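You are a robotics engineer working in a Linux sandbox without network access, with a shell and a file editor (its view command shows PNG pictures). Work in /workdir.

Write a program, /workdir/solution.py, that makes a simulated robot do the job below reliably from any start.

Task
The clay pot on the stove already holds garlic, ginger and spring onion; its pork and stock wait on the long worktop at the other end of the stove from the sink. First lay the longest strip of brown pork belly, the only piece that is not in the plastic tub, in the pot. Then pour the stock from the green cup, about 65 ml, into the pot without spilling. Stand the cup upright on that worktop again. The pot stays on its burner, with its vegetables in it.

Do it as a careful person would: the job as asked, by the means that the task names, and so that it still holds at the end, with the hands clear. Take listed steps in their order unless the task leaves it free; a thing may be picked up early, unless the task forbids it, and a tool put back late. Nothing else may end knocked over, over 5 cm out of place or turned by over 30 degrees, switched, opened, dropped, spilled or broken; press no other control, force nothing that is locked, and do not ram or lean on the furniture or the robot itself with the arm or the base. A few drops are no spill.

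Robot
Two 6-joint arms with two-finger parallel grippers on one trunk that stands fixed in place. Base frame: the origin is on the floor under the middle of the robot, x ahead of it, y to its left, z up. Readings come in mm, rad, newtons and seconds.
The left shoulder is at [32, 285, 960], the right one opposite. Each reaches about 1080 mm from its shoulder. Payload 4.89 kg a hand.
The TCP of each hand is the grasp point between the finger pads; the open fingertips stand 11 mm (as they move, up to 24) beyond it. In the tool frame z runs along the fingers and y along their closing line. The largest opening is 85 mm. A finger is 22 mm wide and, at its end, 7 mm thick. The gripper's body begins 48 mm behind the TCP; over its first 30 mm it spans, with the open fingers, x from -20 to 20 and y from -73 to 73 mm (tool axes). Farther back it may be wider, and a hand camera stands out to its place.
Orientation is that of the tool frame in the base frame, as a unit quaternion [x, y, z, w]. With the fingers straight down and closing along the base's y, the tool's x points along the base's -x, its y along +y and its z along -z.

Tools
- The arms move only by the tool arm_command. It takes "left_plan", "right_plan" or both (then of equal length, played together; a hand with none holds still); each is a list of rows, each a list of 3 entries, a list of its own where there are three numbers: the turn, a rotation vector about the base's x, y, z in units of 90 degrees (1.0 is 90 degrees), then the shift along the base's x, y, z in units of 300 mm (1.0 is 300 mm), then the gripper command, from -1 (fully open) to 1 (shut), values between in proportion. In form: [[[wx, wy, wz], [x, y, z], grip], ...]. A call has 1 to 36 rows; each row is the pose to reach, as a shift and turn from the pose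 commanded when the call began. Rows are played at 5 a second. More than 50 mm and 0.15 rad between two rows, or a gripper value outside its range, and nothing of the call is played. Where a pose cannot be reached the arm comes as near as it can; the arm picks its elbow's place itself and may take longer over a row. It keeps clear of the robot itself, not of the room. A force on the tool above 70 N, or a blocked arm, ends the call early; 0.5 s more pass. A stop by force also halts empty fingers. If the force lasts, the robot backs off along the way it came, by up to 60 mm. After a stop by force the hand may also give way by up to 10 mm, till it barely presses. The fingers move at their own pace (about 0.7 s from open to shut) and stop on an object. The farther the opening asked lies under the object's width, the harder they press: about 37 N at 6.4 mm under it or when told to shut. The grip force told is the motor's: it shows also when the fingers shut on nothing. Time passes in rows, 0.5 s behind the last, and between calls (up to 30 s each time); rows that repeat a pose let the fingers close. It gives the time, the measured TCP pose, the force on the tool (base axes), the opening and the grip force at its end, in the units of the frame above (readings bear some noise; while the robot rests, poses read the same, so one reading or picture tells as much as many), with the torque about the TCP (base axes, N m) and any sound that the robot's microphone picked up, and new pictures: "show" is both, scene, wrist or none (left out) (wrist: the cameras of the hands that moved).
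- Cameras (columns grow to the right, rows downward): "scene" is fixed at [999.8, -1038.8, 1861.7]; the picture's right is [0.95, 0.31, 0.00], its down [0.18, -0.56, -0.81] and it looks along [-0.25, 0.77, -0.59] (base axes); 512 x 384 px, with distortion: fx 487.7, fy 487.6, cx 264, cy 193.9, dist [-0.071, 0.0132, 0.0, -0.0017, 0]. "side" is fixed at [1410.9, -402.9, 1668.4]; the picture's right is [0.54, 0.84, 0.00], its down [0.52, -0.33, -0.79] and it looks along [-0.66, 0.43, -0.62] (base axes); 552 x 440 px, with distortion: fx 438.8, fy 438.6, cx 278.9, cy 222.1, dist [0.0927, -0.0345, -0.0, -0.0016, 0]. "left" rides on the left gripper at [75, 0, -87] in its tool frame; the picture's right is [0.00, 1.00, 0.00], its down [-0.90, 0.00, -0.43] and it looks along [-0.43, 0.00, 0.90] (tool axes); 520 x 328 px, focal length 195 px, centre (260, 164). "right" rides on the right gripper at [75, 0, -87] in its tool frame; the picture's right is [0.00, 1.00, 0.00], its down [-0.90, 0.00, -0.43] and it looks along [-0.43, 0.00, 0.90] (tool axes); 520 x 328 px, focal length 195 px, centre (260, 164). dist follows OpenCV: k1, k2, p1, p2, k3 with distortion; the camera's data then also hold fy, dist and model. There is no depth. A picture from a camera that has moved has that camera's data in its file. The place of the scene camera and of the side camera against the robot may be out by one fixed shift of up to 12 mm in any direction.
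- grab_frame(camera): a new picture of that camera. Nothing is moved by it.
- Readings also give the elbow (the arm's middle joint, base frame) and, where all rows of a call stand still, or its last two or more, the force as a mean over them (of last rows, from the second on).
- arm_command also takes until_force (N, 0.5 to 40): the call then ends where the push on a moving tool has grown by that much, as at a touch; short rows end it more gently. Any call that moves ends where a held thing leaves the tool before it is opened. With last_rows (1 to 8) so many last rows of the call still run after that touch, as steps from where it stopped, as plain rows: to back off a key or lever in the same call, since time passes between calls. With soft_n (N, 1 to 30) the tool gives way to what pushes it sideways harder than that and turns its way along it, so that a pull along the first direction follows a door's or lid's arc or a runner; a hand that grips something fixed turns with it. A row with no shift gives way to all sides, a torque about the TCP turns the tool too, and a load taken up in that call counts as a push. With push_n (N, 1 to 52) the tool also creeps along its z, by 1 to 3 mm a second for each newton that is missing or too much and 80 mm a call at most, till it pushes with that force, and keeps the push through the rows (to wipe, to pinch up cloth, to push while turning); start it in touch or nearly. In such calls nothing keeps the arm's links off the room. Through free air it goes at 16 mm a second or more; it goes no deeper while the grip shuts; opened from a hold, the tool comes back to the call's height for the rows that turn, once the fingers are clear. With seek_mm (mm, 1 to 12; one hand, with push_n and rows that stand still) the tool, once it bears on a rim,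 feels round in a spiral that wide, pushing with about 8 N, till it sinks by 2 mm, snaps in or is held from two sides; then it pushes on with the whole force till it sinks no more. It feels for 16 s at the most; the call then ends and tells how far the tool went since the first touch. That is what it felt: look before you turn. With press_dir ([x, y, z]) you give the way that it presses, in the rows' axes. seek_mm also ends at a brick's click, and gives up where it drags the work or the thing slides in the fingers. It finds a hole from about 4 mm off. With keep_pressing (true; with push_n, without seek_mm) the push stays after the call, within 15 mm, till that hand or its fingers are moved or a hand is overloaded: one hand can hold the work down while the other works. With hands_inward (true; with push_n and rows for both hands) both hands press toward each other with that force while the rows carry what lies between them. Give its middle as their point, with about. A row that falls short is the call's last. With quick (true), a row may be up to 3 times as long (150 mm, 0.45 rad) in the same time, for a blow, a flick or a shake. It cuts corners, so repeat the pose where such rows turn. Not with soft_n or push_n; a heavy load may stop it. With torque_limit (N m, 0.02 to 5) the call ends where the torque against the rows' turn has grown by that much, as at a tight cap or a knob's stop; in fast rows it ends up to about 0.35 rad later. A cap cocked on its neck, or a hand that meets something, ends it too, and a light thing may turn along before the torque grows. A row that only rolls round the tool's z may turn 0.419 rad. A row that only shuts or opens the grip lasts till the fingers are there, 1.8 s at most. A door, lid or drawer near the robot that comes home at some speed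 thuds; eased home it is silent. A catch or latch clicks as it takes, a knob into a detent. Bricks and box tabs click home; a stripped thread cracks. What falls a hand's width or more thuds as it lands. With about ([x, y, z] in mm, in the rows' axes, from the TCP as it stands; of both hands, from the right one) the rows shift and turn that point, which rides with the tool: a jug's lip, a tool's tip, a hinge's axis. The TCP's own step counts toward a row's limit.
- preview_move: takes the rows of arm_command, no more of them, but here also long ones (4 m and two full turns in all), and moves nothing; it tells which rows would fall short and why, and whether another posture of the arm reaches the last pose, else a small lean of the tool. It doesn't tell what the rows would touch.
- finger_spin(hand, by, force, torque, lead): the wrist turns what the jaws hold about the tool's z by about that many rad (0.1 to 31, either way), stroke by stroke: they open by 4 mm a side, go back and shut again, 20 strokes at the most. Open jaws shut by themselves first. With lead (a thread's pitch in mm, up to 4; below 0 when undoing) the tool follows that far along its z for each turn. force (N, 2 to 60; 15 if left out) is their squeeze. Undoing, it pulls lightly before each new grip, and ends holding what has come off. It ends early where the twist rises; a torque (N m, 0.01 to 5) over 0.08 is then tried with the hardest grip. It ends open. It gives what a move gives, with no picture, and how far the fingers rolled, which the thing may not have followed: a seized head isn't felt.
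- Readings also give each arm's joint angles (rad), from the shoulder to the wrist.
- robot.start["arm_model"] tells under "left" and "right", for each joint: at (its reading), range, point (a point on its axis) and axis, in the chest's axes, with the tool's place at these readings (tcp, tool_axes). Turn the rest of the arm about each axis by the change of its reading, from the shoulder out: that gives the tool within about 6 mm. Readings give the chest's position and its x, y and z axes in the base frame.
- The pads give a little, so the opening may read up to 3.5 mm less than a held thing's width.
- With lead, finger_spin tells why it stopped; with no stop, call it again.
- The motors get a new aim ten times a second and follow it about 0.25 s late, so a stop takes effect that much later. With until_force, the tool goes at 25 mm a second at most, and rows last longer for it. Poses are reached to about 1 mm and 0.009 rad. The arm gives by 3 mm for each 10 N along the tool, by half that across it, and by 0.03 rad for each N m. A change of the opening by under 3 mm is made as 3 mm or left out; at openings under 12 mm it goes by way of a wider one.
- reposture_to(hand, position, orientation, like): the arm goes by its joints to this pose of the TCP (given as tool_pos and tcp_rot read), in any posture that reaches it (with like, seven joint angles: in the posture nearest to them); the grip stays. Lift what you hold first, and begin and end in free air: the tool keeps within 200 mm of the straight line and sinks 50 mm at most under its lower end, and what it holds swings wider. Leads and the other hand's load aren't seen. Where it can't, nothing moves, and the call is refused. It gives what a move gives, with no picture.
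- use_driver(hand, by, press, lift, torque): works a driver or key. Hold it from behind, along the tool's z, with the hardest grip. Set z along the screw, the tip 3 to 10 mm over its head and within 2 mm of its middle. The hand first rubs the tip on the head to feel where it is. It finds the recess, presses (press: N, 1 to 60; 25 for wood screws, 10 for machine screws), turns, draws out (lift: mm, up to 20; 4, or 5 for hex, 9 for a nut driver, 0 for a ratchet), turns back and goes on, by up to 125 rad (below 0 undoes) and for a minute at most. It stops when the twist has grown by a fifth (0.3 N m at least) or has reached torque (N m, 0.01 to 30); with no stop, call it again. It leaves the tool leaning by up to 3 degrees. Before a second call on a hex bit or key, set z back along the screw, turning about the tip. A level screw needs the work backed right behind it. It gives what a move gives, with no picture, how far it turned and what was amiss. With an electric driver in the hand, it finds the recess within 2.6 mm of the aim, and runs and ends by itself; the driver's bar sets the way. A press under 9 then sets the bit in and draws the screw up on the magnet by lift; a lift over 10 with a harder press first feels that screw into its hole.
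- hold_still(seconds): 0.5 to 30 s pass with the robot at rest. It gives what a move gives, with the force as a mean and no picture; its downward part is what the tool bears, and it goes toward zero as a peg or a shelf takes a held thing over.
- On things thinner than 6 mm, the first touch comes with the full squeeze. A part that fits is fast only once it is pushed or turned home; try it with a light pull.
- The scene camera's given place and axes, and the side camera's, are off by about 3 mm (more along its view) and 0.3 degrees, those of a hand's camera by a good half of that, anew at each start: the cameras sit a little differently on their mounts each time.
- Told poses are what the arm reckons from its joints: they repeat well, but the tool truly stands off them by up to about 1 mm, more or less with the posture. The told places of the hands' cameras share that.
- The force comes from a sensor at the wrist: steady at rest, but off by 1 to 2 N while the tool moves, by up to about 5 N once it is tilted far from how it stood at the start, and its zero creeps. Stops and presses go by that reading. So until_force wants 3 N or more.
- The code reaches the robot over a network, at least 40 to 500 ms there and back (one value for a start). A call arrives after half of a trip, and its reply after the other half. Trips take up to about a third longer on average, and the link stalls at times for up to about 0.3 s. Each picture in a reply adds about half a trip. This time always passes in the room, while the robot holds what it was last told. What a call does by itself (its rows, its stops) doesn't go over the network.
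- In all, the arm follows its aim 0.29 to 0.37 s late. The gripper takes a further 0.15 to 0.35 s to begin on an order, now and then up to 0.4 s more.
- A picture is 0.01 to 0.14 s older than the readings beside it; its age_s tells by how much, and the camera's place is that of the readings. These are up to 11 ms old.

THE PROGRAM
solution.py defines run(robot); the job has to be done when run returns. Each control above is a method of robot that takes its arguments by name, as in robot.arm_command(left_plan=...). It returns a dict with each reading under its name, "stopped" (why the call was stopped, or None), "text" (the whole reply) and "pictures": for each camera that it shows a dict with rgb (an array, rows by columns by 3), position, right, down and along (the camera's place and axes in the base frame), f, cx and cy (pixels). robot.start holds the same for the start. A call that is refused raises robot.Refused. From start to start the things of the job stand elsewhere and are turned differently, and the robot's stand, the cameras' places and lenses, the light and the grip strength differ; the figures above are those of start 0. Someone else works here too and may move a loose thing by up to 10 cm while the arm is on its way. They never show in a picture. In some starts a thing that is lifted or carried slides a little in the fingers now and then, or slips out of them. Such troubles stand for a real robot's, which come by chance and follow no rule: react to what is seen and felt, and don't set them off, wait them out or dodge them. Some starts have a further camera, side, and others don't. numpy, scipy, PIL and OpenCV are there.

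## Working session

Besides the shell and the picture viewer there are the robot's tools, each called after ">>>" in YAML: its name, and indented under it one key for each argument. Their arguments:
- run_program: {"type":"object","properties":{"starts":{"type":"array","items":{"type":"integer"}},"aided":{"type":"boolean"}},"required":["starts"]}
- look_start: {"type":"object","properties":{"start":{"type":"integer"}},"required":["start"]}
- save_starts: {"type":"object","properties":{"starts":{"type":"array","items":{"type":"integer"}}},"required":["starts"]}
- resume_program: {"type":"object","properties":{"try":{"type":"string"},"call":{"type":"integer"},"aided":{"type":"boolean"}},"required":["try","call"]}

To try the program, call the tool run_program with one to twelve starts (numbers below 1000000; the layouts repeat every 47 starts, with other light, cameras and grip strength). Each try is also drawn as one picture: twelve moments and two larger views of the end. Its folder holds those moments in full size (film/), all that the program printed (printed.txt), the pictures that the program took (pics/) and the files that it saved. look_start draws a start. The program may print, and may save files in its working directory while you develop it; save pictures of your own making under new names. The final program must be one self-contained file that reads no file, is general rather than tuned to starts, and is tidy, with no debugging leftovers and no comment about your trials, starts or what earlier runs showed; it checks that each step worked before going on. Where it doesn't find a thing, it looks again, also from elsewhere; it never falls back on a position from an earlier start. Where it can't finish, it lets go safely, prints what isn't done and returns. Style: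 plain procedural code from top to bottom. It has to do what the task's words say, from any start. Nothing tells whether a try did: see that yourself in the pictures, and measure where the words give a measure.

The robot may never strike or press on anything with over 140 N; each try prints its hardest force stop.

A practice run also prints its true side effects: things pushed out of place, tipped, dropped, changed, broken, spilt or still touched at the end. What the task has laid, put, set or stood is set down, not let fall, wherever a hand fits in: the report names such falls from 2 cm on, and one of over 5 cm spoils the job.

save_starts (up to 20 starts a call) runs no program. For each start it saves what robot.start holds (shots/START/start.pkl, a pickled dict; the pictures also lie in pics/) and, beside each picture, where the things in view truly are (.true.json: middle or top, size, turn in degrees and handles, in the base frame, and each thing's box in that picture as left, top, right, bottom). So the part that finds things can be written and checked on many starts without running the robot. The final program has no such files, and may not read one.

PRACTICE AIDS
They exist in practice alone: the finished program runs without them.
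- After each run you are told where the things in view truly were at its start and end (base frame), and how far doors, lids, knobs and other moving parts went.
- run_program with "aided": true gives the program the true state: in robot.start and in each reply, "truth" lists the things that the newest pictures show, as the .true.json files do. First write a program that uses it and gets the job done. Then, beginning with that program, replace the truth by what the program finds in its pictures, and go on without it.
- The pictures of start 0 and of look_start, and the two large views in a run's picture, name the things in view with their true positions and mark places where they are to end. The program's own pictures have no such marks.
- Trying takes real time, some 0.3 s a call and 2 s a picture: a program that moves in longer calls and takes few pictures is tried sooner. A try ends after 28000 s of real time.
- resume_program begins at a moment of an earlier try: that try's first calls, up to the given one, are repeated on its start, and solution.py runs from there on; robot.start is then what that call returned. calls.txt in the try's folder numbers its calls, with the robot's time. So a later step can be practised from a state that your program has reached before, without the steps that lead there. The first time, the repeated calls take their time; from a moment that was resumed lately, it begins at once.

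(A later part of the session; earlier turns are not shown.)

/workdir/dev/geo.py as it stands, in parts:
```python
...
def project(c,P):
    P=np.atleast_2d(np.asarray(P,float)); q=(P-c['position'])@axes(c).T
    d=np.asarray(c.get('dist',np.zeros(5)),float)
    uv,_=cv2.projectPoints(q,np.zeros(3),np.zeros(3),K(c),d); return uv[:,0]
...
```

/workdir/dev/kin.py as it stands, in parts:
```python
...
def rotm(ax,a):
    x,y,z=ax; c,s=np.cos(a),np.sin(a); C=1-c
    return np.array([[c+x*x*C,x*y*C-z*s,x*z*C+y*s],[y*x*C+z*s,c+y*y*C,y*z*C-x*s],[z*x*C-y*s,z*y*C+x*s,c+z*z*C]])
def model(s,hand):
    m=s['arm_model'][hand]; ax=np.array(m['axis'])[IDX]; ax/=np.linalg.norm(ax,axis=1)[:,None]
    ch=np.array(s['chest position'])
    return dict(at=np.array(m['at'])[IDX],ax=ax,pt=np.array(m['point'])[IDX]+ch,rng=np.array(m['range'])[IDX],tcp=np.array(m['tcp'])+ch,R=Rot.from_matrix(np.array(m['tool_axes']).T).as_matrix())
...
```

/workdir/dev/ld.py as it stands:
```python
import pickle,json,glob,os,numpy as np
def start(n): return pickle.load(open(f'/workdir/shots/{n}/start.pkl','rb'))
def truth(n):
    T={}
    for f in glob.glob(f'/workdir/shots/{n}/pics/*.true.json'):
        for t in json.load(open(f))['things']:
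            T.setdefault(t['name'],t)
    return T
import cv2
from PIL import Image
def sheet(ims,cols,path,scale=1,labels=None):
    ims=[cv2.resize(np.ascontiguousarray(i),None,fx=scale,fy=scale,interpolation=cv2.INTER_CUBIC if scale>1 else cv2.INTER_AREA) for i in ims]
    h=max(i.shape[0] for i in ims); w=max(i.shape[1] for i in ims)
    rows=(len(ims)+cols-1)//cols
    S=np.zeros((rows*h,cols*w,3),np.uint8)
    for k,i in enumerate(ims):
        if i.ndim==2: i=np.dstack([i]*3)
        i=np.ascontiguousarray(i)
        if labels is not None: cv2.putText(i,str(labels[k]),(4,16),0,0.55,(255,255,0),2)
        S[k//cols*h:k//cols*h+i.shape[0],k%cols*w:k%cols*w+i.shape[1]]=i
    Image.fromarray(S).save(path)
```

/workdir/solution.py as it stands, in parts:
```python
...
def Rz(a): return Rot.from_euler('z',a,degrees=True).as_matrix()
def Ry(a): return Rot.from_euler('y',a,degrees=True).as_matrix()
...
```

View /tmp/a.png

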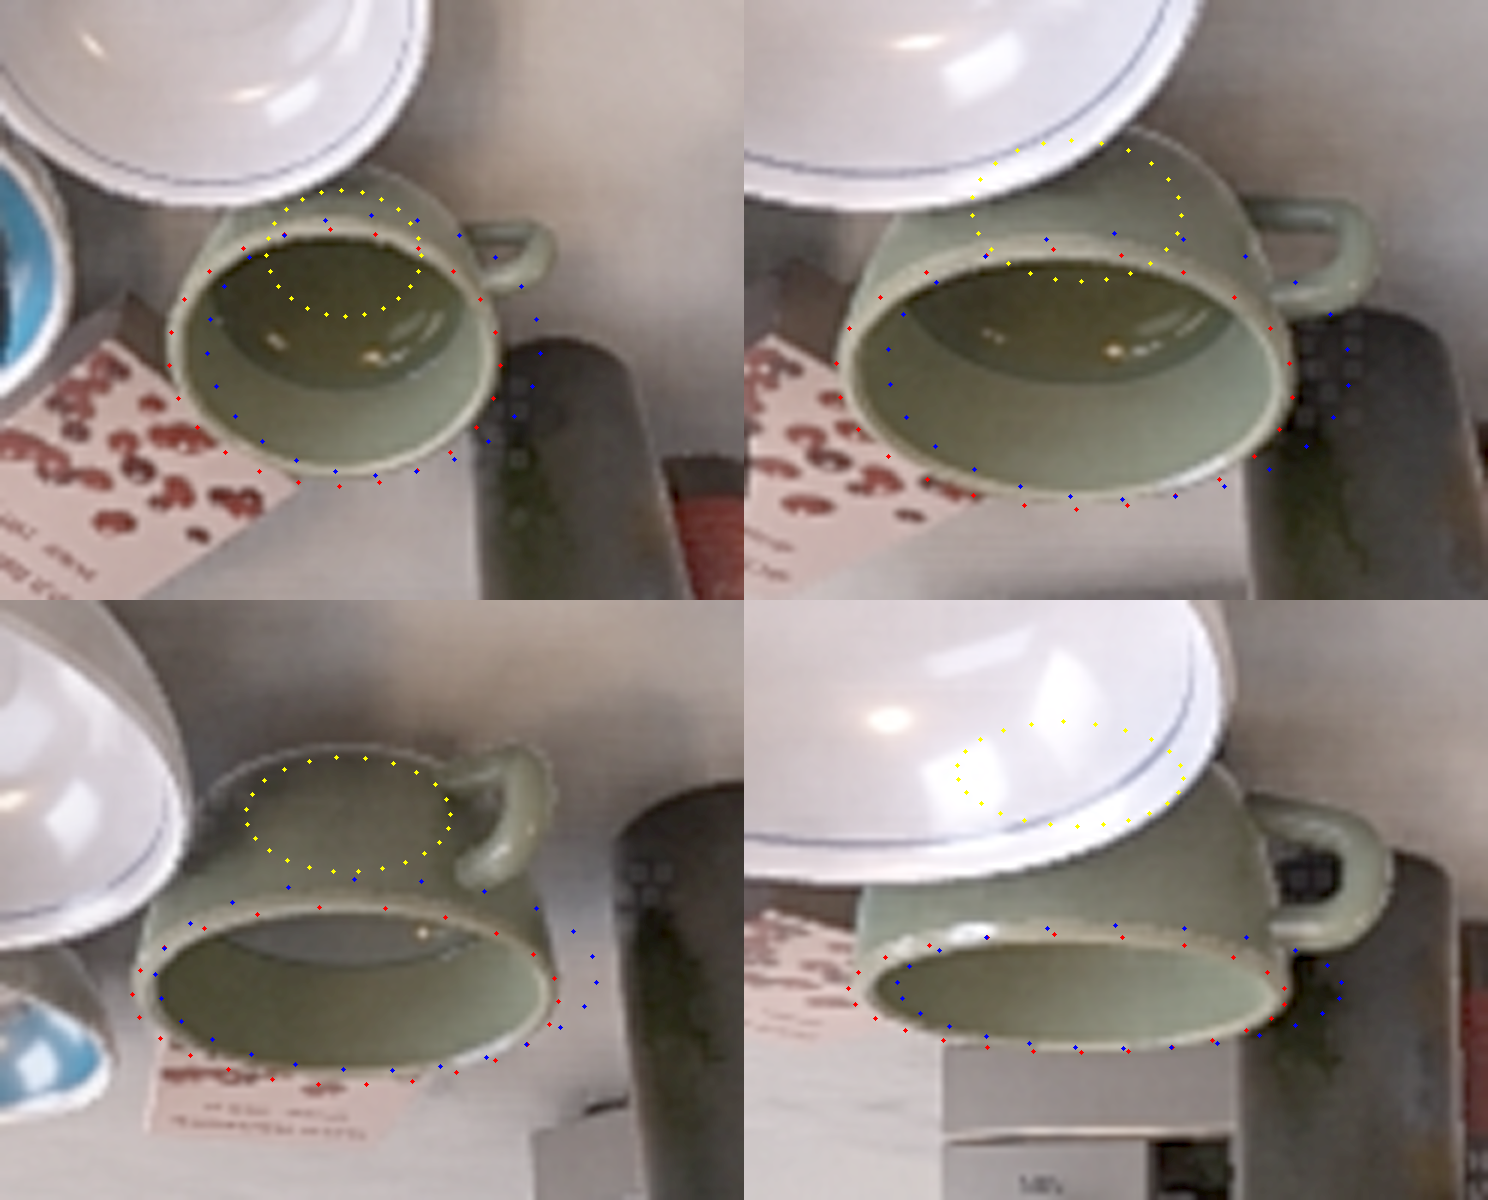

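```bash
cd /workdir/dev; python3 -c "
from ld import *; from geo import *
L=pickle.load(open('../runs/004_start0/log.pkl','rb'))
T={}
for r in L:
  for t in r['truth']: T[(t['name'],tuple(t['centre']))]=t
for k,t in sorted(T.items()):
    if t['name'] in('peeled chestnut',): continue
    print(t['name'],t['centre'],t.get('size'),t.get('yaw'),t.get('foot_top_z'))
for n in range(60):
    T=truth(n)
    if 'plastic tub' in T: print(n,[(k,np.array(T[k]['centre'])-T['worktop']['top'],T[k]['size'],T[k]['yaw']) for k in ('plastic tub','lid') if k in T])
" | sed 's/\.0//g'
```

```text
cinnamon stick [1003, -373, 924] [64, 12, 11] -154 [915, 934]
clay pot [743, 247, 993] [310, 350, 109] -135 [938, 1047]
empty glass jar [880, -416, 939] [74, 74, 58] -135 [910, 968]
garlic clove [672, 256, 954] [25, 13, 10] 156 [947, 960]
ginger slice [670, 301, 963] [31, 49, 4] -146 [949, 976]
ginger slice [685, 234, 952] [37, 36, 4] -135 [948, 955]
green cup [973, -207, 935] [118, 94, 51] 127 [910, 961]
lid [1022, -132, 1163] [33, 33, 16] -132 [1155, 1171]
long pork belly strip [692, -145, 934] [150, 42, 48] 60 [908, 959]
narrow pork belly strip [458, -486, 935] [97, 27, 45] -43 [910, 960]
oil bottle [1022, -132, 1039] [60, 60, 258] -132 [910, 1168]
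oven dial [439, 286, 866] None None None
rear right burner knob [536, 189, 866] None None None
rock sugar lump [999, -331, 924] [27, 24, 21] -133 [908, 939]
rock sugar lump [1016, -341, 924] [21, 19, 16] -135 [912, 936]
sauce dish [766, -394, 923] [80, 78, 25] -135 [910, 935]
small white bowl [887, -276, 931] [122, 120, 41] -135 [910, 951]
spice bowl [992, -356, 930] [124, 122, 39] -135 [910, 949]
spring onion piece [684, 288, 959] [60, 10, 8] 50 [949, 968]
spring onion piece [698, 287, 953] [68, 12, 7] -86 [947, 959]
spring onion piece [700, 201, 954] [39, 7, 6] -68 [949, 959]
spring onion piece [700, 216, 955] [71, 13, 6] -62 [948, 962]
spring onion piece [706, 235, 956] [65, 11, 8] 106 [947, 964]
spring onion piece [709, 274, 952] [82, 9, 6] 100 [949, 955]
spring onion piece [717, 281, 952] [70, 9, 7] 97 [948, 957]
spring onion piece [728, 267, 956] [79, 13, 6] 91 [947, 965]
spring onion piece [734, 255, 952] [73, 10, 8] 77 [948, 957]
spring onion piece [747, 226, 953] [70, 15, 8] 58 [948, 957]
spring onion piece [753, 270, 959] [84, 15, 8] 119 [954, 964]
spring onion piece [762, 277, 955] [71, 10, 8] 115 [948, 961]
star anise [971, -366, 923] [29, 29, 6] -116 [914, 931]
star anise [971, -343, 921] [29, 29, 6] -135 [915, 927]
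star anise [980, -351, 930] [29, 29, 6] -102 [919, 941]
sugar jar [829, -357, 937] [71, 71, 54] -135 [910, 964]
sugar spoon [839, -376, 951] [105, 20, 15] -70 [912, 989]
1 [('plastic tub', array([-212.,  155.,   28.]), [238, 180, 56], -135), ('lid', array([-112.,    1.,  183.]), [32, 32, 16], -135)]
52 [('plastic tub', array([-212.,  155.,   28.]), [238, 180, 56], -135), ('lid', array([-112.,    1.,  183.]), [32, 32, 16], -135)]
```

```bash
cd /workdir/dev; cat > t1.py <<'E'
from ld import *; from geo import *
L=pickle.load(open('../runs/004_start0/log.pkl','rb'))
a=np.linspace(0,2*np.pi,100)
ims=[]
prof=[(46.5,960),(45.3,950),(43.5,940),(40.5,930),(35.5,920),(28,912)]
for i in (5,7):
    c=L[i]['pictures']['right']; u,v=project(c,[973,-207,940])[0].astype(int)
    im=cv2.resize(c['rgb'][v-45:v+45,u-48:u+48],None,fx=8,fy=8,interpolation=cv2.INTER_CUBIC)
    im=(255*(im/255.)**0.5).astype(np.uint8)
    for r,z in prof:
        for p in project(c,np.c_[980.2+r*np.cos(a),-215.9+r*np.sin(a),z+0*a]):
            cv2.circle(im,tuple(((p-[u-48,v-45]+.5)*8).astype(int).tolist()),1,(255,0,0),-1)
    ims.append(im)
sheet(ims,2,'/tmp/a.png')
E
python3 t1.py
cat > t2.py <<'E'
from ld import *; from kin import *
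s=start(0); m=model(s,'right'); ml=model(s,'left')
print(m['pt'],m['rng'])
def cupgrasp(C,phi,beta,flare,flip):
    n=Rz(phi)@Ry(flare)@np.array([1.,0,0]); d=Rz(phi)@Ry(flare)@np.array([0,0,-1.])
    z=rotm(n,np.radians(beta))@d; y=n*flip; R=np.c_[np.cross(y,z),y,z]
    p=np.r_[C,961]+44*Rz(phi)[:,0]+[0,0,2]
    return p,R
for C in ([1051,-145.6],[1015,-181]):
  for flare in (8,16,24):
    print('C',C,'flare',flare)
    for phi in (150,160,170,180,200,220,240,260,280):
        row=[]
        for beta in (-40,-30,-20,-10,0,10,20,30,40):
            best=0
            for flip in (1,-1):
                p,R=cupgrasp(C,phi,beta,flare,flip)
                for q7 in (-1.5,1.5):
                    q,ok=ik(m,p,R,[.1,.8,.8,1.9,1.57,q7])
                    if ok: best=max(best,q[2])
            row.append('%.2f'%best if best else '  - ')
        print(phi,' '.join(row))
print([int(np.hypot(*(np.array(truth(n)['long pork belly strip']['centre'][:2])-[60,420]))) for n in range(47)])
E
python3 t2.py
```

```text
[[  60.1 -420.1  960. ]
 [  -6.1 -299.   960. ]
 [  16.9 -435.8 1382.6]
 [ 349.6 -253.9 1482.1]
 [ 288.6 -142.5 1482.1]
 [ 376.4  -94.5 1382.1]] [[-2.96706  2.96706]
 [-1.65806  1.95477]
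 [ 0.03491  2.86234]
 [-1.15192  4.76475]
 [-2.96706  2.96706]
 [-3.05433  3.05433]]
C [1051, -145.6] flare 8
150 0.56 0.30   -    -    -    -    -    -    - 
160 0.45 0.14   -    -    -    -    -    -    - 
170 0.16   -    -    -    -    -    -    -    - 
180   -    -    -    -    -    -    -    -    - 
200   -    -    -    -    -    -    -    -    - 
220   -    -    -    -    -    -    -    -    - 
240   -    -    -    -    -    -    -  0.26 0.51
260   -    -    -    -    -    -    -  0.31 0.60
280   -    -    -    -    -    -    -    -  0.51
C [1051, -145.6] flare 16
150 0.68 0.53 0.19   -    -    -    -    -    - 
160 0.62 0.49 0.22   -    -    -    -    -    - 
170 0.50 0.40 0.16   -    -    -    -    -    - 
180 0.22 0.12   -    -    -    -    -    -    - 
200   -    -    -    -    -    -    -    -    - 
220   -    -    -    -    -    -  0.10 0.34 0.42
240   -    -    -    -    -    -  0.19 0.51 0.65
260   -    -    -    -    -    -    -  0.46 0.67
280   -    -    -    -    -    -    -    -  0.53
C [1051, -145.6] flare 24
150 0.78 0.67 0.48   -    -    -    -    -    - 
160 0.75 0.67 0.53 0.27   -    -    -    -    - 
170 0.67 0.63 0.53 0.38   -    -    -    -    - 
180 0.53 0.53 0.49 0.41 0.24   -    -    -    - 
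200   -    -    -  0.26 0.34 0.36 0.33 0.24   - 
220   -    -    -    -    -  0.38 0.52 0.59 0.61
240   -    -    -    -    -    -  0.49 0.66 0.76
260   -    -    -    -    -    -  0.10 0.56 0.74
280   -    -    -    -    -    -    -    -  0.54
C [1015, -181] flare 8
150 0.86 0.72 0.50   -    -    -    -    -    - 
160 0.78 0.66 0.47   -    -    -    -    -    - 
170 0.65 0.55 0.39   -    -    -    -    -    - 
180 0.42 0.35 0.21   -    -    -    -    -    - 
200   -    -    -    -    -    -    -    -    - 
220   -    -    -    -    -    -  0.41 0.56 0.65
240   -    -    -    -    -    -  0.49 0.71 0.84
260   -    -    -    -    -    -  0.43 0.72 0.89
280   -    -    -    -    -    -    -  0.61 0.83
C [1015, -181] flare 16
150 0.95 0.84 0.68 0.43   -    -    -    -    - 
160 0.90 0.82 0.69 0.51 0.13   -    -    -    - 
170 0.81 0.75 0.67 0.54 0.34   -    -    -    - 
180 0.66 0.65 0.60 0.53 0.43 0.25   -    -    - 
200   -    -  0.27 0.39 0.46 0.50 0.51 0.50 0.46
220   -    -    -    -  0.32 0.53 0.67 0.75 0.80
240   -    -    -    -    -  0.41 0.68 0.83 0.93
260   -    -    -    -    -    -  0.55 0.79 0.95
280   -    -    -    -    -    -    -  0.61 0.83
C [1015, -181] flare 24
150 1.03 0.94 0.82 0.64 0.33   -    -    -    - 
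160 1.00 0.94 0.85 0.72 0.53 0.14   -    -    - 
170 0.93 0.90 0.85 0.76 0.64 0.46   -    -    - 
180 0.83 0.83 0.81 0.77 0.70 0.61 0.47 0.23   - 
200 0.33 0.52 0.62 0.69 0.73 0.75 0.75 0.72 0.66
220   -    -    -  0.42 0.63 0.76 0.84 0.89 0.91
240   -    -    -    -  0.28 0.62 0.81 0.94 1.01
260   -    -    -    -    -  0.21 0.64 0.85 0.99
280   -    -    -    -    -    -  0.10 0.62 0.84
[847, 961, 906, 941, 895, 923, 904, 929, 917, 918, 868, 987, 906, 926, 896, 889, 937, 859, 841, 881, 879, 933, 864, 885, 864, 878, 908, 935, 896, 836, 950, 895, 944, 928, 918, 928, 941, 990, 880, 964, 851, 926, 883, 906, 967, 890, 973]
```

View /tmp/a.png

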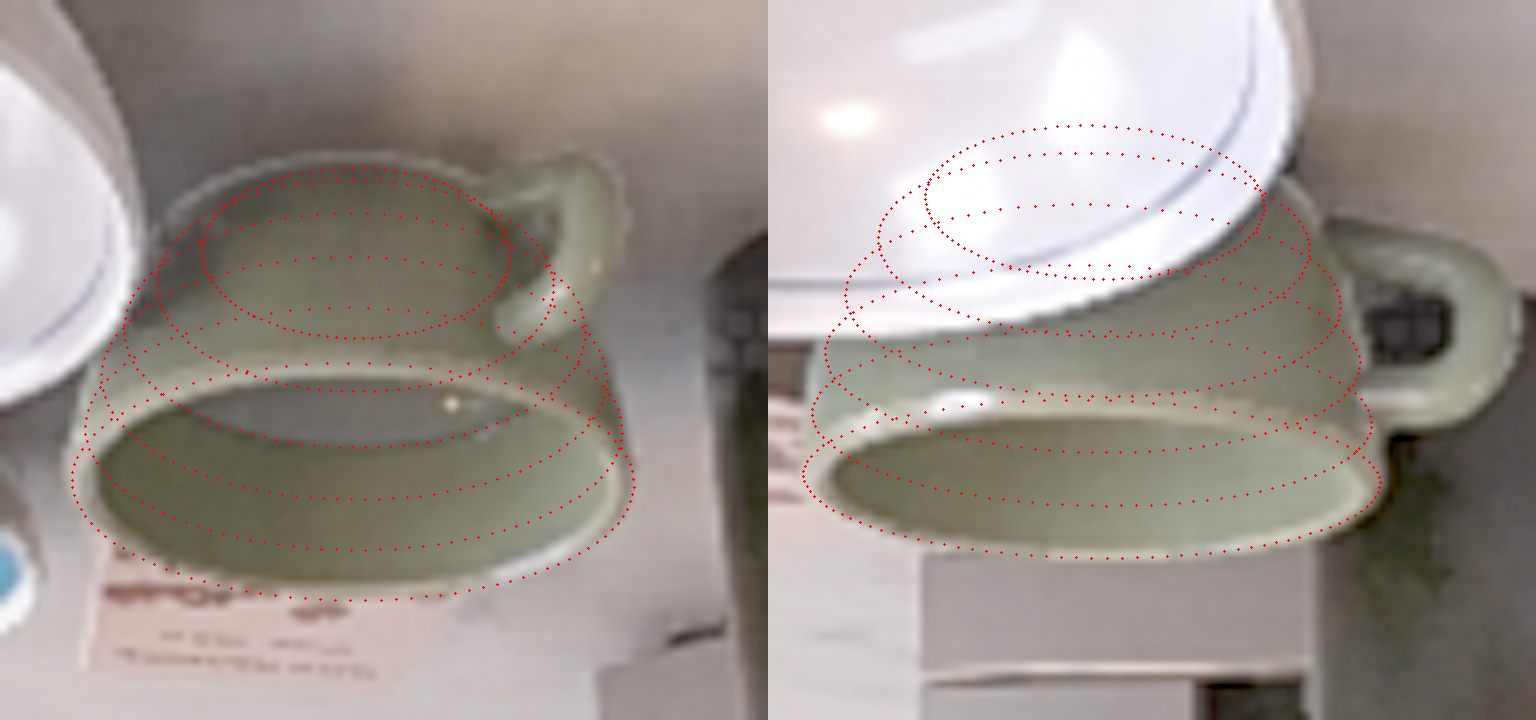

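```bash
cd /workdir/dev; cat > t3.py <<'E'
from ld import *; from kin import *
np.set_printoptions(precision=2,suppress=True,linewidth=150)
s=start(0); m=model(s,'right')
def grasp(beta,flip,flare=5):
    # cup frame: x towards the pinch
    n=Ry(flare)@np.array([1.,0,0]); d=Ry(flare)@np.array([0,0,-1.])
    z=rotm(n,np.radians(beta))@d; y=n*flip; R=np.c_[np.cross(y,z),y,z]
    return np.array([44,0,-4.])-z*14,R
for side,beta in ((-1,38),(1,-38)):
 for flip in (1,-1):
  g,G=grasp(beta,flip)
  print('side',side,'flip',flip,'cam under',G[2,0]<0)
  for lipang in (150,180,210):
    l=Rz(lipang)[:,0]; ax=np.cross([0,0,1],l)
    out=[]
    for th in (0,20,40,60,80,105):
        best=(0,0,None)
        for yaw in range(-60,61,10):
            Rc=Rz(44+side*90+yaw)@rotm(ax,np.radians(th))
            lz=np.interp(th,[0,105],[1075,1055])
            for D in range(1060,900,-10):
                if D<=best[0]: break
                lip=np.r_[np.array([60,-420])+D*Rz(44)[:2,0],lz]
                p=lip+Rc@(g-46*l); R=Rc@G
                q,ok=ik(m,p,R,[.6,.8,.8,2.3,1.57,0 if G[2,0]<0 else 2.5*side])
                if ok and q[2]>.3: best=(D,yaw,q); break
        out.append('%d:%d/%d'%(th,best[0],best[1]))
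    print('  lip',lipang,out,best[2])
E
time python3 t3.py
```

```text
side -1 flip 1 cam under False
  lip 150 ['0:1060/-40', '20:980/-30', '40:0/0', '60:0/0', '80:0/0', '105:0/0'] None
  lip 180 ['0:1040/-50', '20:1000/-30', '40:960/-30', '60:0/0', '80:0/0', '105:0/0'] None
  lip 210 ['0:1020/-50', '20:1020/-30', '40:990/-40', '60:920/-60', '80:0/0', '105:0/0'] None
side -1 flip -1 cam under True
  lip 150 ['0:1060/-40', '20:990/-10', '40:940/10', '60:960/50', '80:1000/60', '105:1020/60'] [ 0.79  1.25  0.35  3.    2.1  -2.  ]
  lip 180 ['0:1040/-50', '20:1010/-20', '40:1000/0', '60:1030/30', '80:1060/50', '105:1060/40'] [ 0.68  1.35  0.33  3.39  1.69 -1.69]
  lip 210 ['0:1020/-50', '20:1020/-30', '40:1040/0', '60:1050/0', '80:1050/10', '105:1030/20'] [ 0.59  1.45  0.33  3.81  1.42 -1.2 ]
side 1 flip 1 cam under True
  lip 150 ['0:1020/30', '20:1030/20', '40:1040/-10', '60:1060/-10', '80:1050/-30', '105:1030/-20'] [0.6  1.45 0.33 3.81 1.41 1.35]
  lip 180 ['0:1050/30', '20:1010/10', '40:1010/-10', '60:1030/-40', '80:1060/-50', '105:1060/-60'] [0.63 1.29 0.45 3.45 1.58 1.68]
  lip 210 ['0:1060/20', '20:990/10', '40:940/-30', '60:970/-60', '80:1010/-60', '105:1020/-60'] [0.42 1.22 0.42 2.98 0.72 1.92]
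side 1 flip -1 cam under False
  lip 150 ['0:1020/30', '20:1030/20', '40:1020/30', '60:1000/40', '80:990/40', '105:1060/10'] [ 0.46  1.13  0.54  0.74 -0.84  1.73]
  lip 180 ['0:1050/40', '20:1010/10', '40:980/20', '60:950/20', '80:920/20', '105:960/0'] [ 0.34  1.12  0.33  0.4  -0.28  2.18]
  lip 210 ['0:1060/20', '20:990/10', '40:910/10', '60:0/0', '80:0/0', '105:0/0'] None
real	1m11.944s
user	1m11.971s
sys	0m0.068s
```

```bash
cd /workdir/dev; cat > t4.py <<'E'
from ld import *; from geo import *
import itertools
boxes=[((-11,11),(42,50),(-25,11)),((-11,11),(-50,-42),(-25,11)),((-20,20),(-73,73),(-78,-48)),((68,100),(-20,20),(-118,-82)),((-66,-25),(-20,20),(-122,-70)),((-40,40),(-40,40),(-190,-78))]
ims=[]
for n,cam in ((0,'scene'),(44,'scene'),(25,'scene'),(20,'scene'),(14,'scene'),(0,'side')):
    s=start(n); c=s['pictures'][cam]; p=np.array(s['right_tool_pos']); R=Rot.from_quat(s['right_tcp_rot']).as_matrix()
    u,v=project(c,p+[0,0,80])[0].astype(int)
    big=np.pad(c['rgb'],((80,80),(80,80),(0,0)))
    im=cv2.resize(big[v+20:v+140,u+30:u+130],None,fx=5,fy=5,interpolation=cv2.INTER_CUBIC); im=(255*(im/255.)**0.5).astype(np.uint8)
    for b in boxes[:5]:
        C=np.array(list(itertools.product(*b))); uv=(project(c,C@R.T+p)-[u-50,v-60]+.5)*5
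        for i in range(8):
            for k in (1,2,4):
                if i<i^k: cv2.line(im,tuple(uv[i].astype(int).tolist()),tuple(uv[i^k].astype(int).tolist()),(255,0,0),1)
    ims.append(im)
sheet(ims,3,'/tmp/a.png')
E
python3 t4.py
```

```text
(no output)
```

View /tmp/a.png

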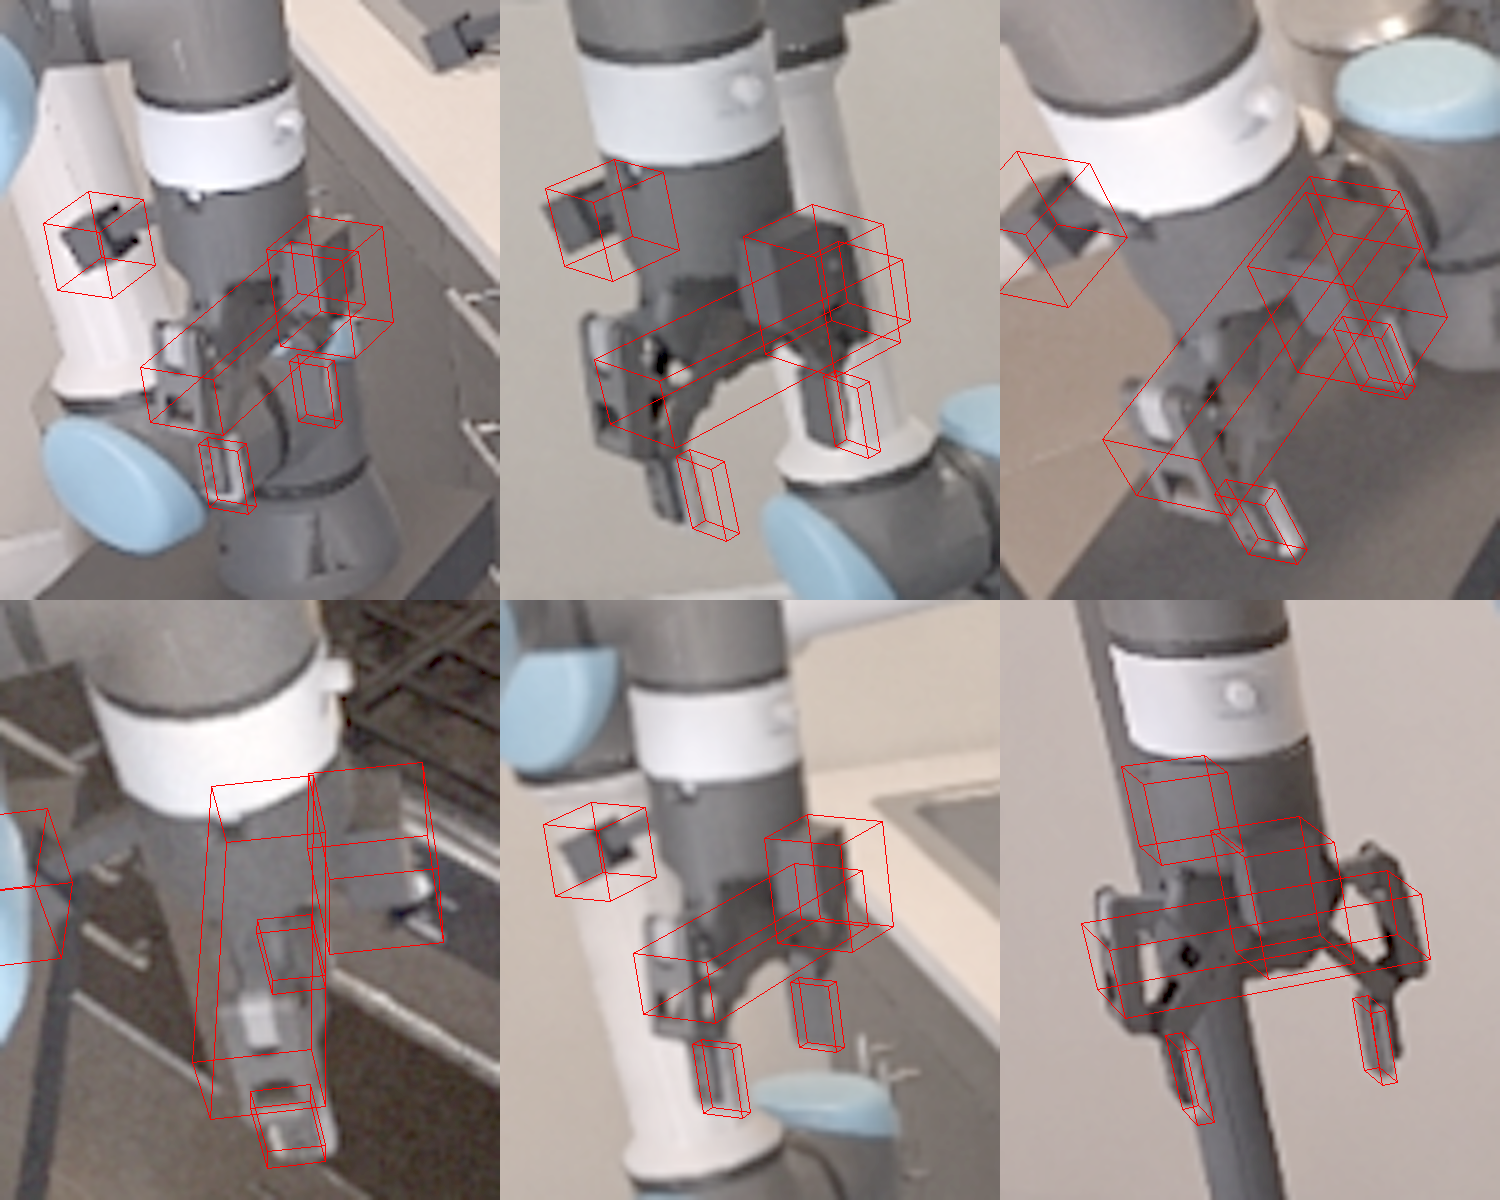

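```bash
cd /workdir/dev; cat > core.py <<'E'
import numpy as np, cv2, pickle
from scipy.spatial.transform import Rotation
UP=np.array([0.,0,1])
def turn(axis,deg): return Rotation.from_rotvec(np.multiply.outer(np.radians(deg),axis)).as_matrix()
def Rz(a): return turn(UP,a)
def Ry(a): return turn([0,1.,0],a)
def Rx(a): return turn([1.,0,0],a)
def lean(az,tilt): return Rz(az)@Ry(-tilt)@np.diag([1.,-1,-1])   # camera on top
def down(az,tilt=0): return Rz(az)@Ry(-tilt)@np.diag([-1.,1,-1])
def arm_geometry(start,hand):
    m=start['arm_model'][hand]; pt=np.array(m['point'])+start['chest position']; n=np.array(m['axis'][1]); tcp=np.array(m['tcp'])+start['chest position']
    flat=lambda v: np.linalg.norm(v-n*(v@n))
    a=np.array(m['axis'][5]); z=np.array(m['tool_axes'][2])
    hand_len=(tcp-pt[5])@z; w=tcp-hand_len*z
    return dict(base=pt[0],upper=flat(pt[3]-pt[1]),fore=flat(pt[4]-pt[3]),side=(w-pt[0])@n,link=flat(w-pt[4]),hand=hand_len)
def posture(g,p,R):
    z=R[...,2]; w=p-g['hand']*z-g['base']
    q1=np.arctan2(w[...,1],w[...,0])-np.arcsin(g['side']/np.hypot(w[...,0],w[...,1]))
    n=np.stack([-np.sin(q1),np.cos(q1),0*q1],-1)
    a=np.cross(z,n); sine=np.linalg.norm(a,axis=-1); a=a/sine[...,None]
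    w1=w-g['link']*a-g['side']*n
    spare=g['upper']+g['fore']-np.linalg.norm(w1,axis=-1)
    roll=np.arctan2((a*R[...,1]).sum(-1),-(a*R[...,0]).sum(-1))
    return spare,roll,sine,w1+g['base'],w+g['base']
E
python3 -c "
from core import *; from ld import *
s=start(0); g=arm_geometry(s,'right'); print(g, arm_geometry(s,'left'))
L=pickle.load(open('../runs/004_start0/log.pkl','rb'))
for r in L[:8]:
    q=r['right_joint angles']; o=posture(g,np.array(r['right_tool_pos']),Rotation.from_quat(r['right_tcp_rot']).as_matrix())
    print(round(o[0],1),round(817.2-np.sqrt(425**2+392.2**2+2*425*392.2*np.cos(q[3])),1),round(o[1],3),q[6])
"
cat core.py > ../solution.py; cat >> ../solution.py <<'E'
def run(robot):
    s=robot.start
    last=[s]
    def move(h,p,R,g=-1,step=40,**kw):
        r=last[0]; p0=np.array(r[h+'_tool_pos']); R0=Rotation.from_quat(r[h+'_tcp_rot']).as_matrix(); p=np.array(p,float); w=Rotation.from_matrix(R@R0.T).as_rotvec()
        n=int(max(np.linalg.norm(p-p0)/step,np.linalg.norm(w)/0.12))+1
        rows=[[list(w*k/n/(np.pi/2)),list((p-p0)*k/n/300),g] for k in range(1,n+1)]
        r=robot.arm_command(**{h+'_plan':rows},**kw); last[0]=r; return r
    T={t['name']:t for t in s['truth']}
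    k=np.array(T['clay pot']['centre']); k[2]=0
    R=down(-45)
    for rad,z in ((0,1000),(60,1000),(80,1010),(95,1030),(105,1040),(115,1055),(125,1070),(135,1085),(150,1085)):
        p=k+(rad-11)*Rz(-45-90)[:,0]
        R=down(45)
        move('left',p+[0,0,1100],R,1); move('left',p+[0,0,z],R,1)
        r=move('left',p+[0,0,z-70],R,1,step=2,until_force=3)
        print(rad,r['stopped'],np.array(r['left_tool_pos'])-k-[0,0,24],r['left_wrist_force'])
        if rad==0: print(r['text'])
        r=move('left',p+[0,0,1100],R,1); print('   back',np.array(r['left_tool_pos'])-p)
E
```

```text
{'base': array([  60.1, -420.1,  960. ]), 'upper': np.float64(425.03447637306795), 'fore': np.float64(392.01676883561663), 'side': np.float64(133.97934034556), 'link': np.float64(99.97502157440661), 'hand': np.float64(242.012)} {'base': array([ 60.1, 419.9, 960. ]), 'upper': np.float64(425.03496941611104), 'fore': np.float64(392.0171551851022), 'side': np.float64(-133.991063135823), 'link': np.float64(100.07326221433283), 'hand': np.float64(242.04535)}
142.5 142.3 -0.201 -0.201
162.0 162.2 -0.041 -0.04
28.5 27.8 -0.197 -0.199
113.6 113.2 -0.2 -0.199
83.5 83.2 -0.188 -0.188
140.4 140.2 0.496 0.497
176.9 176.3 -0.699 -0.7
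274.8 274.5 -0.138 -0.138
```

>>> run_program:
  starts: [0]
  aided: true

```text
start 0: the program ran to its end; ended at 80 s after 36 calls; force stops 0; side effects: none; picture: runs/005_start0/film.png
truly, at the start (base frame, mm): long pork belly strip middle [692.0, -145.0, 934.0], turned 60.0 degrees; clay pot middle [743.0, 247.0, 993.0], turned -135.0 degrees; green cup middle [973.0, -207.0, 935.0], turned 127.0 degrees; worktop top [615.0, -700.0, 910.0], turned -135.0 degrees; ginger slice middle [670.0, 301.0, 963.0], turned -146.0 degrees; garlic clove middle [672.0, 256.0, 954.0], turned 156.0 degrees; oven dial middle [439.0, 286.0, 866.0], turned to 0.0 degrees (shut 0.0, open 270.0); ginger slice middle [685.0, 234.0, 952.0], turned -135.0 degrees; spring onion piece middle [684.0, 288.0, 959.0], turned 50.0 degrees; rear right burner knob middle [536.0, 189.0, 866.0], turned to 0.0 degrees (shut 0.0, open 270.0); spring onion piece middle [700.0, 201.0, 954.0], turned -68.0 degrees; spring onion piece middle [700.0, 216.0, 955.0], turned -62.0 degrees; spring onion piece middle [706.0, 235.0, 956.0], turned 106.0 degrees; spring onion piece middle [698.0, 287.0, 953.0], turned -86.0 degrees; spring onion piece middle [709.0, 274.0, 952.0], turned 100.0 degrees; spring onion piece middle [717.0, 281.0, 952.0], turned 97.0 degrees
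truly, at the end (base frame, mm): long pork belly strip middle [692.0, -145.0, 934.0], turned 60.0 degrees; clay pot middle [743.0, 247.0, 993.0], turned -135.0 degrees; green cup middle [973.0, -207.0, 935.0], turned 127.0 degrees; worktop top [615.0, -700.0, 910.0], turned -135.0 degrees; spring onion piece middle [700.0, 201.0, 954.0], turned -68.0 degrees; spring onion piece middle [700.0, 216.0, 955.0], turned -62.0 degrees; ginger slice middle [685.0, 234.0, 952.0], turned -135.0 degrees; spring onion piece middle [706.0, 235.0, 956.0], turned 106.0 degrees; garlic clove middle [672.0, 256.0, 954.0], turned 156.0 degrees; spring onion piece middle [747.0, 226.0, 953.0], turned 58.0 degrees; spring onion piece middle [684.0, 288.0, 959.0], turned 50.0 degrees; spring onion piece middle [734.0, 255.0, 952.0], turned 77.0 degrees; spring onion piece middle [728.0, 267.0, 956.0], turned 90.0 degrees; spring onion piece middle [709.0, 274.0, 952.0], turned 100.0 degrees; ginger slice middle [670.0, 301.0, 963.0], turned -146.0 degrees; spring onion piece middle [698.0, 287.0, 953.0], turned -86.0 degrees
truly, parts that move: oven dial turns from 0 (shut) to 270 (open) degrees: 0 at the start, 0 to 0 on the way, 0 at the end; rear right burner knob turns from 0 (shut) to 270 (open) degrees: 0 at the start, 0 to 0 on the way, 0 at the end
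 [16.9, -436.1, 1383.1]
left joints allow a turn about the tool's z of: [3.84, -2.094]
chest position: [0.1, -0.1, 960.0]
chest axes: [[1.0, 0.0, 0.0001], [0.0, 1.0, 0.0], [-0.0001, 0.0, 1.0]]
stopped in row 10 (left hand): the force on the tool changed by as much as was asked; the commanded pose now lies on the row's line, as far along as the tool got
   back [-1.07817459e+00  4.21825407e-01  1.10010000e+03]
60 stopped in row 13 (left hand): the force on the tool changed by as much as was asked; the commanded pose now lies on the row's line, as far along as the tool got [-34.1 -34.9 956.7] [-0.3, 0.3, 1.5]
   back [ 4.82322781e-02 -2.51767722e-01  1.09980000e+03]
80 stopped in row 17 (left hand): the force on the tool changed by as much as was asked; the commanded pose now lies on the row's line, as far along as the tool got [-48.4 -48.8 956.9] [0.2, 0.4, 1.7]
   back [-5.09632098e-01 -4.09632098e-01  1.09960000e+03]
95 stopped in row 28 (left hand): the force on the tool changed by as much as was asked; the commanded pose now lies on the row's line, as far along as the tool got [-59.9 -59.5 955.8] [-0.7, -0.1, 1.6]
   back [9.69696197e-02 9.69696197e-02 1.09970000e+03]
105 stopped in row 31 (left hand): the force on the tool changed by as much as was asked; the commanded pose now lies on the row's line, as far along as the tool got [-65.8 -66.  960.5] [0.4, 0.6, 0.4]
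   back [-7.31962568e-01 -2.31962568e-01  1.10000000e+03]
115 stopped in row 32 (left hand): the force on the tool changed by as much as was asked; the commanded pose now lies on the row's line, as far along as the tool got [-73.1 -72.8 973.3] [0.1, 0.4, 0.6]
   back [-3.60894757e-01 -9.60894757e-01  1.10020000e+03]
125 stopped in row 29 (left hand): the force on the tool changed by as much as was asked; the commanded pose now lies on the row's line, as far along as the tool got [-80.2 -80.2 993.6] [0.2, -0.1, 0.7]
   back [-6.89826945e-01  1.10173055e-01  1.10020000e+03]
135 stopped in row 25 (left hand): the force on the tool changed by as much as was asked; the commanded pose now lies on the row's line, as far along as the tool got [ -88.1  -87.8 1016.2] [-0.1, 0.0, 1.3]
   back [ 3.81240867e-01 -1.87591329e-02  1.09940000e+03]
150 stopped in row 18 (left hand): the force on the tool changed by as much as was asked; the commanded pose now lies on the row's line, as far along as the tool got [ -97.8  -98.2 1030.1] [-0.1, -0.5, 0.4]
   back [-6.12157415e-01 -3.12157415e-01  1.09920000e+03]
```

```bash
cd /workdir/dev; cat > aided1.py <<'E'
def unit(a): return Rz(a)[...,0]
def azimuth(v): return np.degrees(np.arctan2(v[1],v[0]))
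def wrap(a): return (a+180)%360-180
def ease(n): 
    s=np.arange(1,n+1)/n; return (1-np.cos(np.pi*s))/2
def pose(st,h='right'):
    r=st['last']; return np.array(r[h+'_tool_pos']),Rotation.from_quat(r[h+'_tcp_rot']).as_matrix()
def follow(st,P,Rs,h='right',opening=None,**kw):
    if opening is not None: st['grip'][h]=float(np.clip(1-2*opening/85,-1,1))
    p0,R0=st['cmd'][h]
    rows=[[list(Rotation.from_matrix(R@R0.T).as_rotvec()/(np.pi/2)),list((p-p0)/300),st['grip'][h]] for p,R in zip(P,Rs)]
    r=st['robot'].arm_command(**{h+'_plan':rows},**kw); st['last']=r
    p,R=pose(st,h)
    if r['stopped'] or np.linalg.norm(p-P[-1])>4: st['cmd'][h]=(p,R); print('  stop',r['stopped'],(p-P[-1]).round(1))
    else: st['cmd'][h]=(P[-1],Rs[-1])
    st['log'].append(r)
    return r
def move(st,p,R,h='right',speed=200,rate=30,**kw):
    p0,R0=st['cmd'][h]; w=Rotation.from_matrix(R@R0.T).as_rotvec(); p=np.array(p,float)
    n=int(np.ceil(max(np.linalg.norm(p-p0)/speed,np.degrees(np.linalg.norm(w))/rate,.2)*5*np.pi/2))
    s=ease(n); P=p0+np.outer(s,p-p0); Rs=Rotation.from_rotvec(np.outer(s,w)).as_matrix()@R0
    for i in range(0,n,36): r=follow(st,P[i:i+36],Rs[i:i+36],h,**kw)
    return r
def creep(st,d,**kw):
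    p0,R0=st['cmd']['right']; n=int(np.ceil(np.linalg.norm(d)/2))
    return follow(st,p0+np.outer(np.arange(1,n+1)/n,d),[R0]*n,until_force=3,**kw)
def grip(st,opening,n=2,**kw):
    p,R=st['cmd']['right']; return follow(st,[p]*n,[R]*n,opening=opening,**kw)
def swing(st,p,R):
    r=st['robot'].reposture_to(hand='right',position=list(p),orientation=list(Rotation.from_matrix(R).as_quat()),like=[.2,.3,0,1.2,1.9,1.57,float(posture(st['arm'],np.array(p,float),R)[1])])
    st['last']=r; st['cmd']['right']=(np.array(p,float),R); print('swing',r['right_joint angles'],r['time'])
def ok(st,p,R,spare=8):
    s,roll,sine,_,_=posture(st['arm'],p,R); return (s>spare)&(abs(roll)<3.02)&(sine>.4)
def tell(st,m):
    r=st['last']; T={t['name']:t for t in r.get('truth',[])}
    print(m,r['time'],r['right_grip_width'],r['right_gripper_force'],r['right_wrist_force'],r['right_joint angles'][3::3],[(T[k]['centre'],T[k]['yaw'],T[k]['tilt']) for k in ('long pork belly strip','green cup') if k in T and (k[0]=='g')==('cup' in m)])
def run(robot):
    s=robot.start
    st=dict(robot=robot,last=s,grip=dict(left=-1,right=-1),arm=arm_geometry(s,'right'),log=[])
    st['cmd']={h:pose(st,h) for h in ('left','right')}
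    try: job(st,s)
    finally: pickle.dump(st['log'],open('log.pkl','wb'))
def job(st,s):
    T={t['name']:t for t in s['truth']}
    base=st['arm']['base']
    pot=np.array(T['clay pot']['centre']); pot[2]=1047
    move(st,pot+[-230,230,230],down(-45),'left')
    pork=np.array(T['long pork belly strip']['centre']); yaw=T['long pork belly strip']['yaw']
    rad=azimuth(pork-base); az=rad+wrap(2*(yaw-rad))/2
    beta=37
    g=pork+[0,0,12]-8*unit(az)
    for d in (0,2,-2,4,-4,6,-6,8,-8,10,-10):
        if ok(st,g,lean(az+d,beta)) and ok(st,g+[0,0,100],lean(az+d,beta)): az+=d; break
    R=lean(az,beta); sign=np.sign(posture(st['arm'],g,R)[1])
    swing(st,g+[0,0,200]-100*unit(rad),R)
    move(st,g+[0,0,70],R,opening=75,show='wrist'); tell(st,'above')
    move(st,g,R,speed=80,show='wrist')
    grip(st,0,show='wrist'); tell(st,'gripped')
    move(st,g+[0,0,30],R,speed=60,show='wrist'); tell(st,'lifted')
    prad=azimuth(pot-base); R=lean(prad-7+sign*12,beta)
    for back in range(8,60,2):
        p=pot-back*unit(prad); p[2]=990
        if ok(st,p,R) and ok(st,p+[0,0,20],R): break
    print('back',back)
    move(st,g+[0,0,170]-20*unit(rad),st['cmd']['right'][1])
    move(st,p+[0,0,125]-120*unit(prad),R,show='wrist'); tell(st,'near')
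    move(st,p+[0,0,110]-40*unit(prad),R)
    move(st,p+[0,0,35]-5*unit(prad),R,speed=80,show='both'); tell(st,'over')
    creep(st,np.array([0,0,-55.]),show='wrist'); tell(st,'down'); print(pose(st)[0])
    grip(st,65,show='wrist'); tell(st,'open')
    p,R=st['cmd']['right']; move(st,p+[0,0,130]-60*unit(prad),R,show='both'); tell(st,'out')
    # cup
    c=T['green cup']; cup=np.array(c['centre'])-12*unit(c['yaw'])+[0,.7,0]; cup[2]=961
    rad=azimuth(cup-base); side=-1; beta=38
    az=rad+2
    G=Rx(-side*5)@lean(0,beta); gp=np.array([7.4,side*42.5,-12.])-24*G[:,2]
    R=Rz(az)@G; g=cup+Rz(az)@gp
    print(posture(st['arm'],g,R)[:2])
    swing(st,g-60*R[:,2]+[0,0,120]-120*unit(rad),R)
    move(st,g-60*R[:,2],R,opening=26,show='wrist'); tell(st,'cup above')
    move(st,g,R,speed=50,show='wrist')
    grip(st,0,show='both'); tell(st,'cup gripped')
    move(st,g+[0,0,15],R,speed=30,show='wrist'); tell(st,'cup lifted')
    move(st,g+[0,0,70]-15*unit(rad),R,speed=60,show='wrist'); tell(st,'cup lifted')
    move(st,g+[0,0,170]-170*unit(rad),R,speed=100,show='wrist'); tell(st,'cup back')
    l=unit(90.); ax=np.cross(UP,l)
    def pourpose(lip,yaw,th):
        Rc=Rz(yaw)@turn(ax,th); return lip+[0,0,np.interp(th,[0,105],[30,10])]+Rc@(gp-46*l),Rc@G
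    for back in range(0,90,5):
        lip=pot-back*unit(prad)+20*unit(prad+90)
        if all(ok(st,*pourpose(lip,prad+3,th)) for th in range(0,106,5)): break
    print('back',back)
    p,R=pourpose(lip,prad+3,0)
    move(st,p+[0,0,50]-180*unit(prad),R,speed=120)
    move(st,p+[0,0,45]-30*unit(prad),R,speed=100)
    move(st,p,R,speed=60,show='both'); tell(st,'cup at pot')
    for a,b,n in ((0,30,12),(30,45,10),(45,60,10),(60,75,10),(75,90,10),(90,105,10),(105,105,10),(105,0,36)):
        PR=[pourpose(lip,prad+3,a+(b-a)*k/n) for k in range(1,n+1)]
        follow(st,[x[0] for x in PR],[x[1] for x in PR],show='both'); tell(st,'cup %d'%b)
    move(st,p+[0,0,45]-30*unit(prad),R,speed=100)
    move(st,p+[0,0,50]-180*unit(prad),R,speed=120)
    spot=pork.copy(); spot[2]=961; az=azimuth(spot-base)+5
    R=Rz(az)@G; g=spot+Rz(az)@gp
    move(st,g+[0,0,170],R); move(st,g+[0,0,20],R,show='wrist'); tell(st,'cup over')
    creep(st,np.array([0,0,-35.]),show='wrist'); tell(st,'cup down'); print(pose(st)[0]-g)
    grip(st,26); p,R=st['cmd']['right']; move(st,p-60*R[:,2],R,speed=60); move(st,p-60*R[:,2]+[0,0,100],R,show='both'); tell(st,'cup end')
E
cat core.py aided1.py > ../solution.py
```

```text
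(no output)
```

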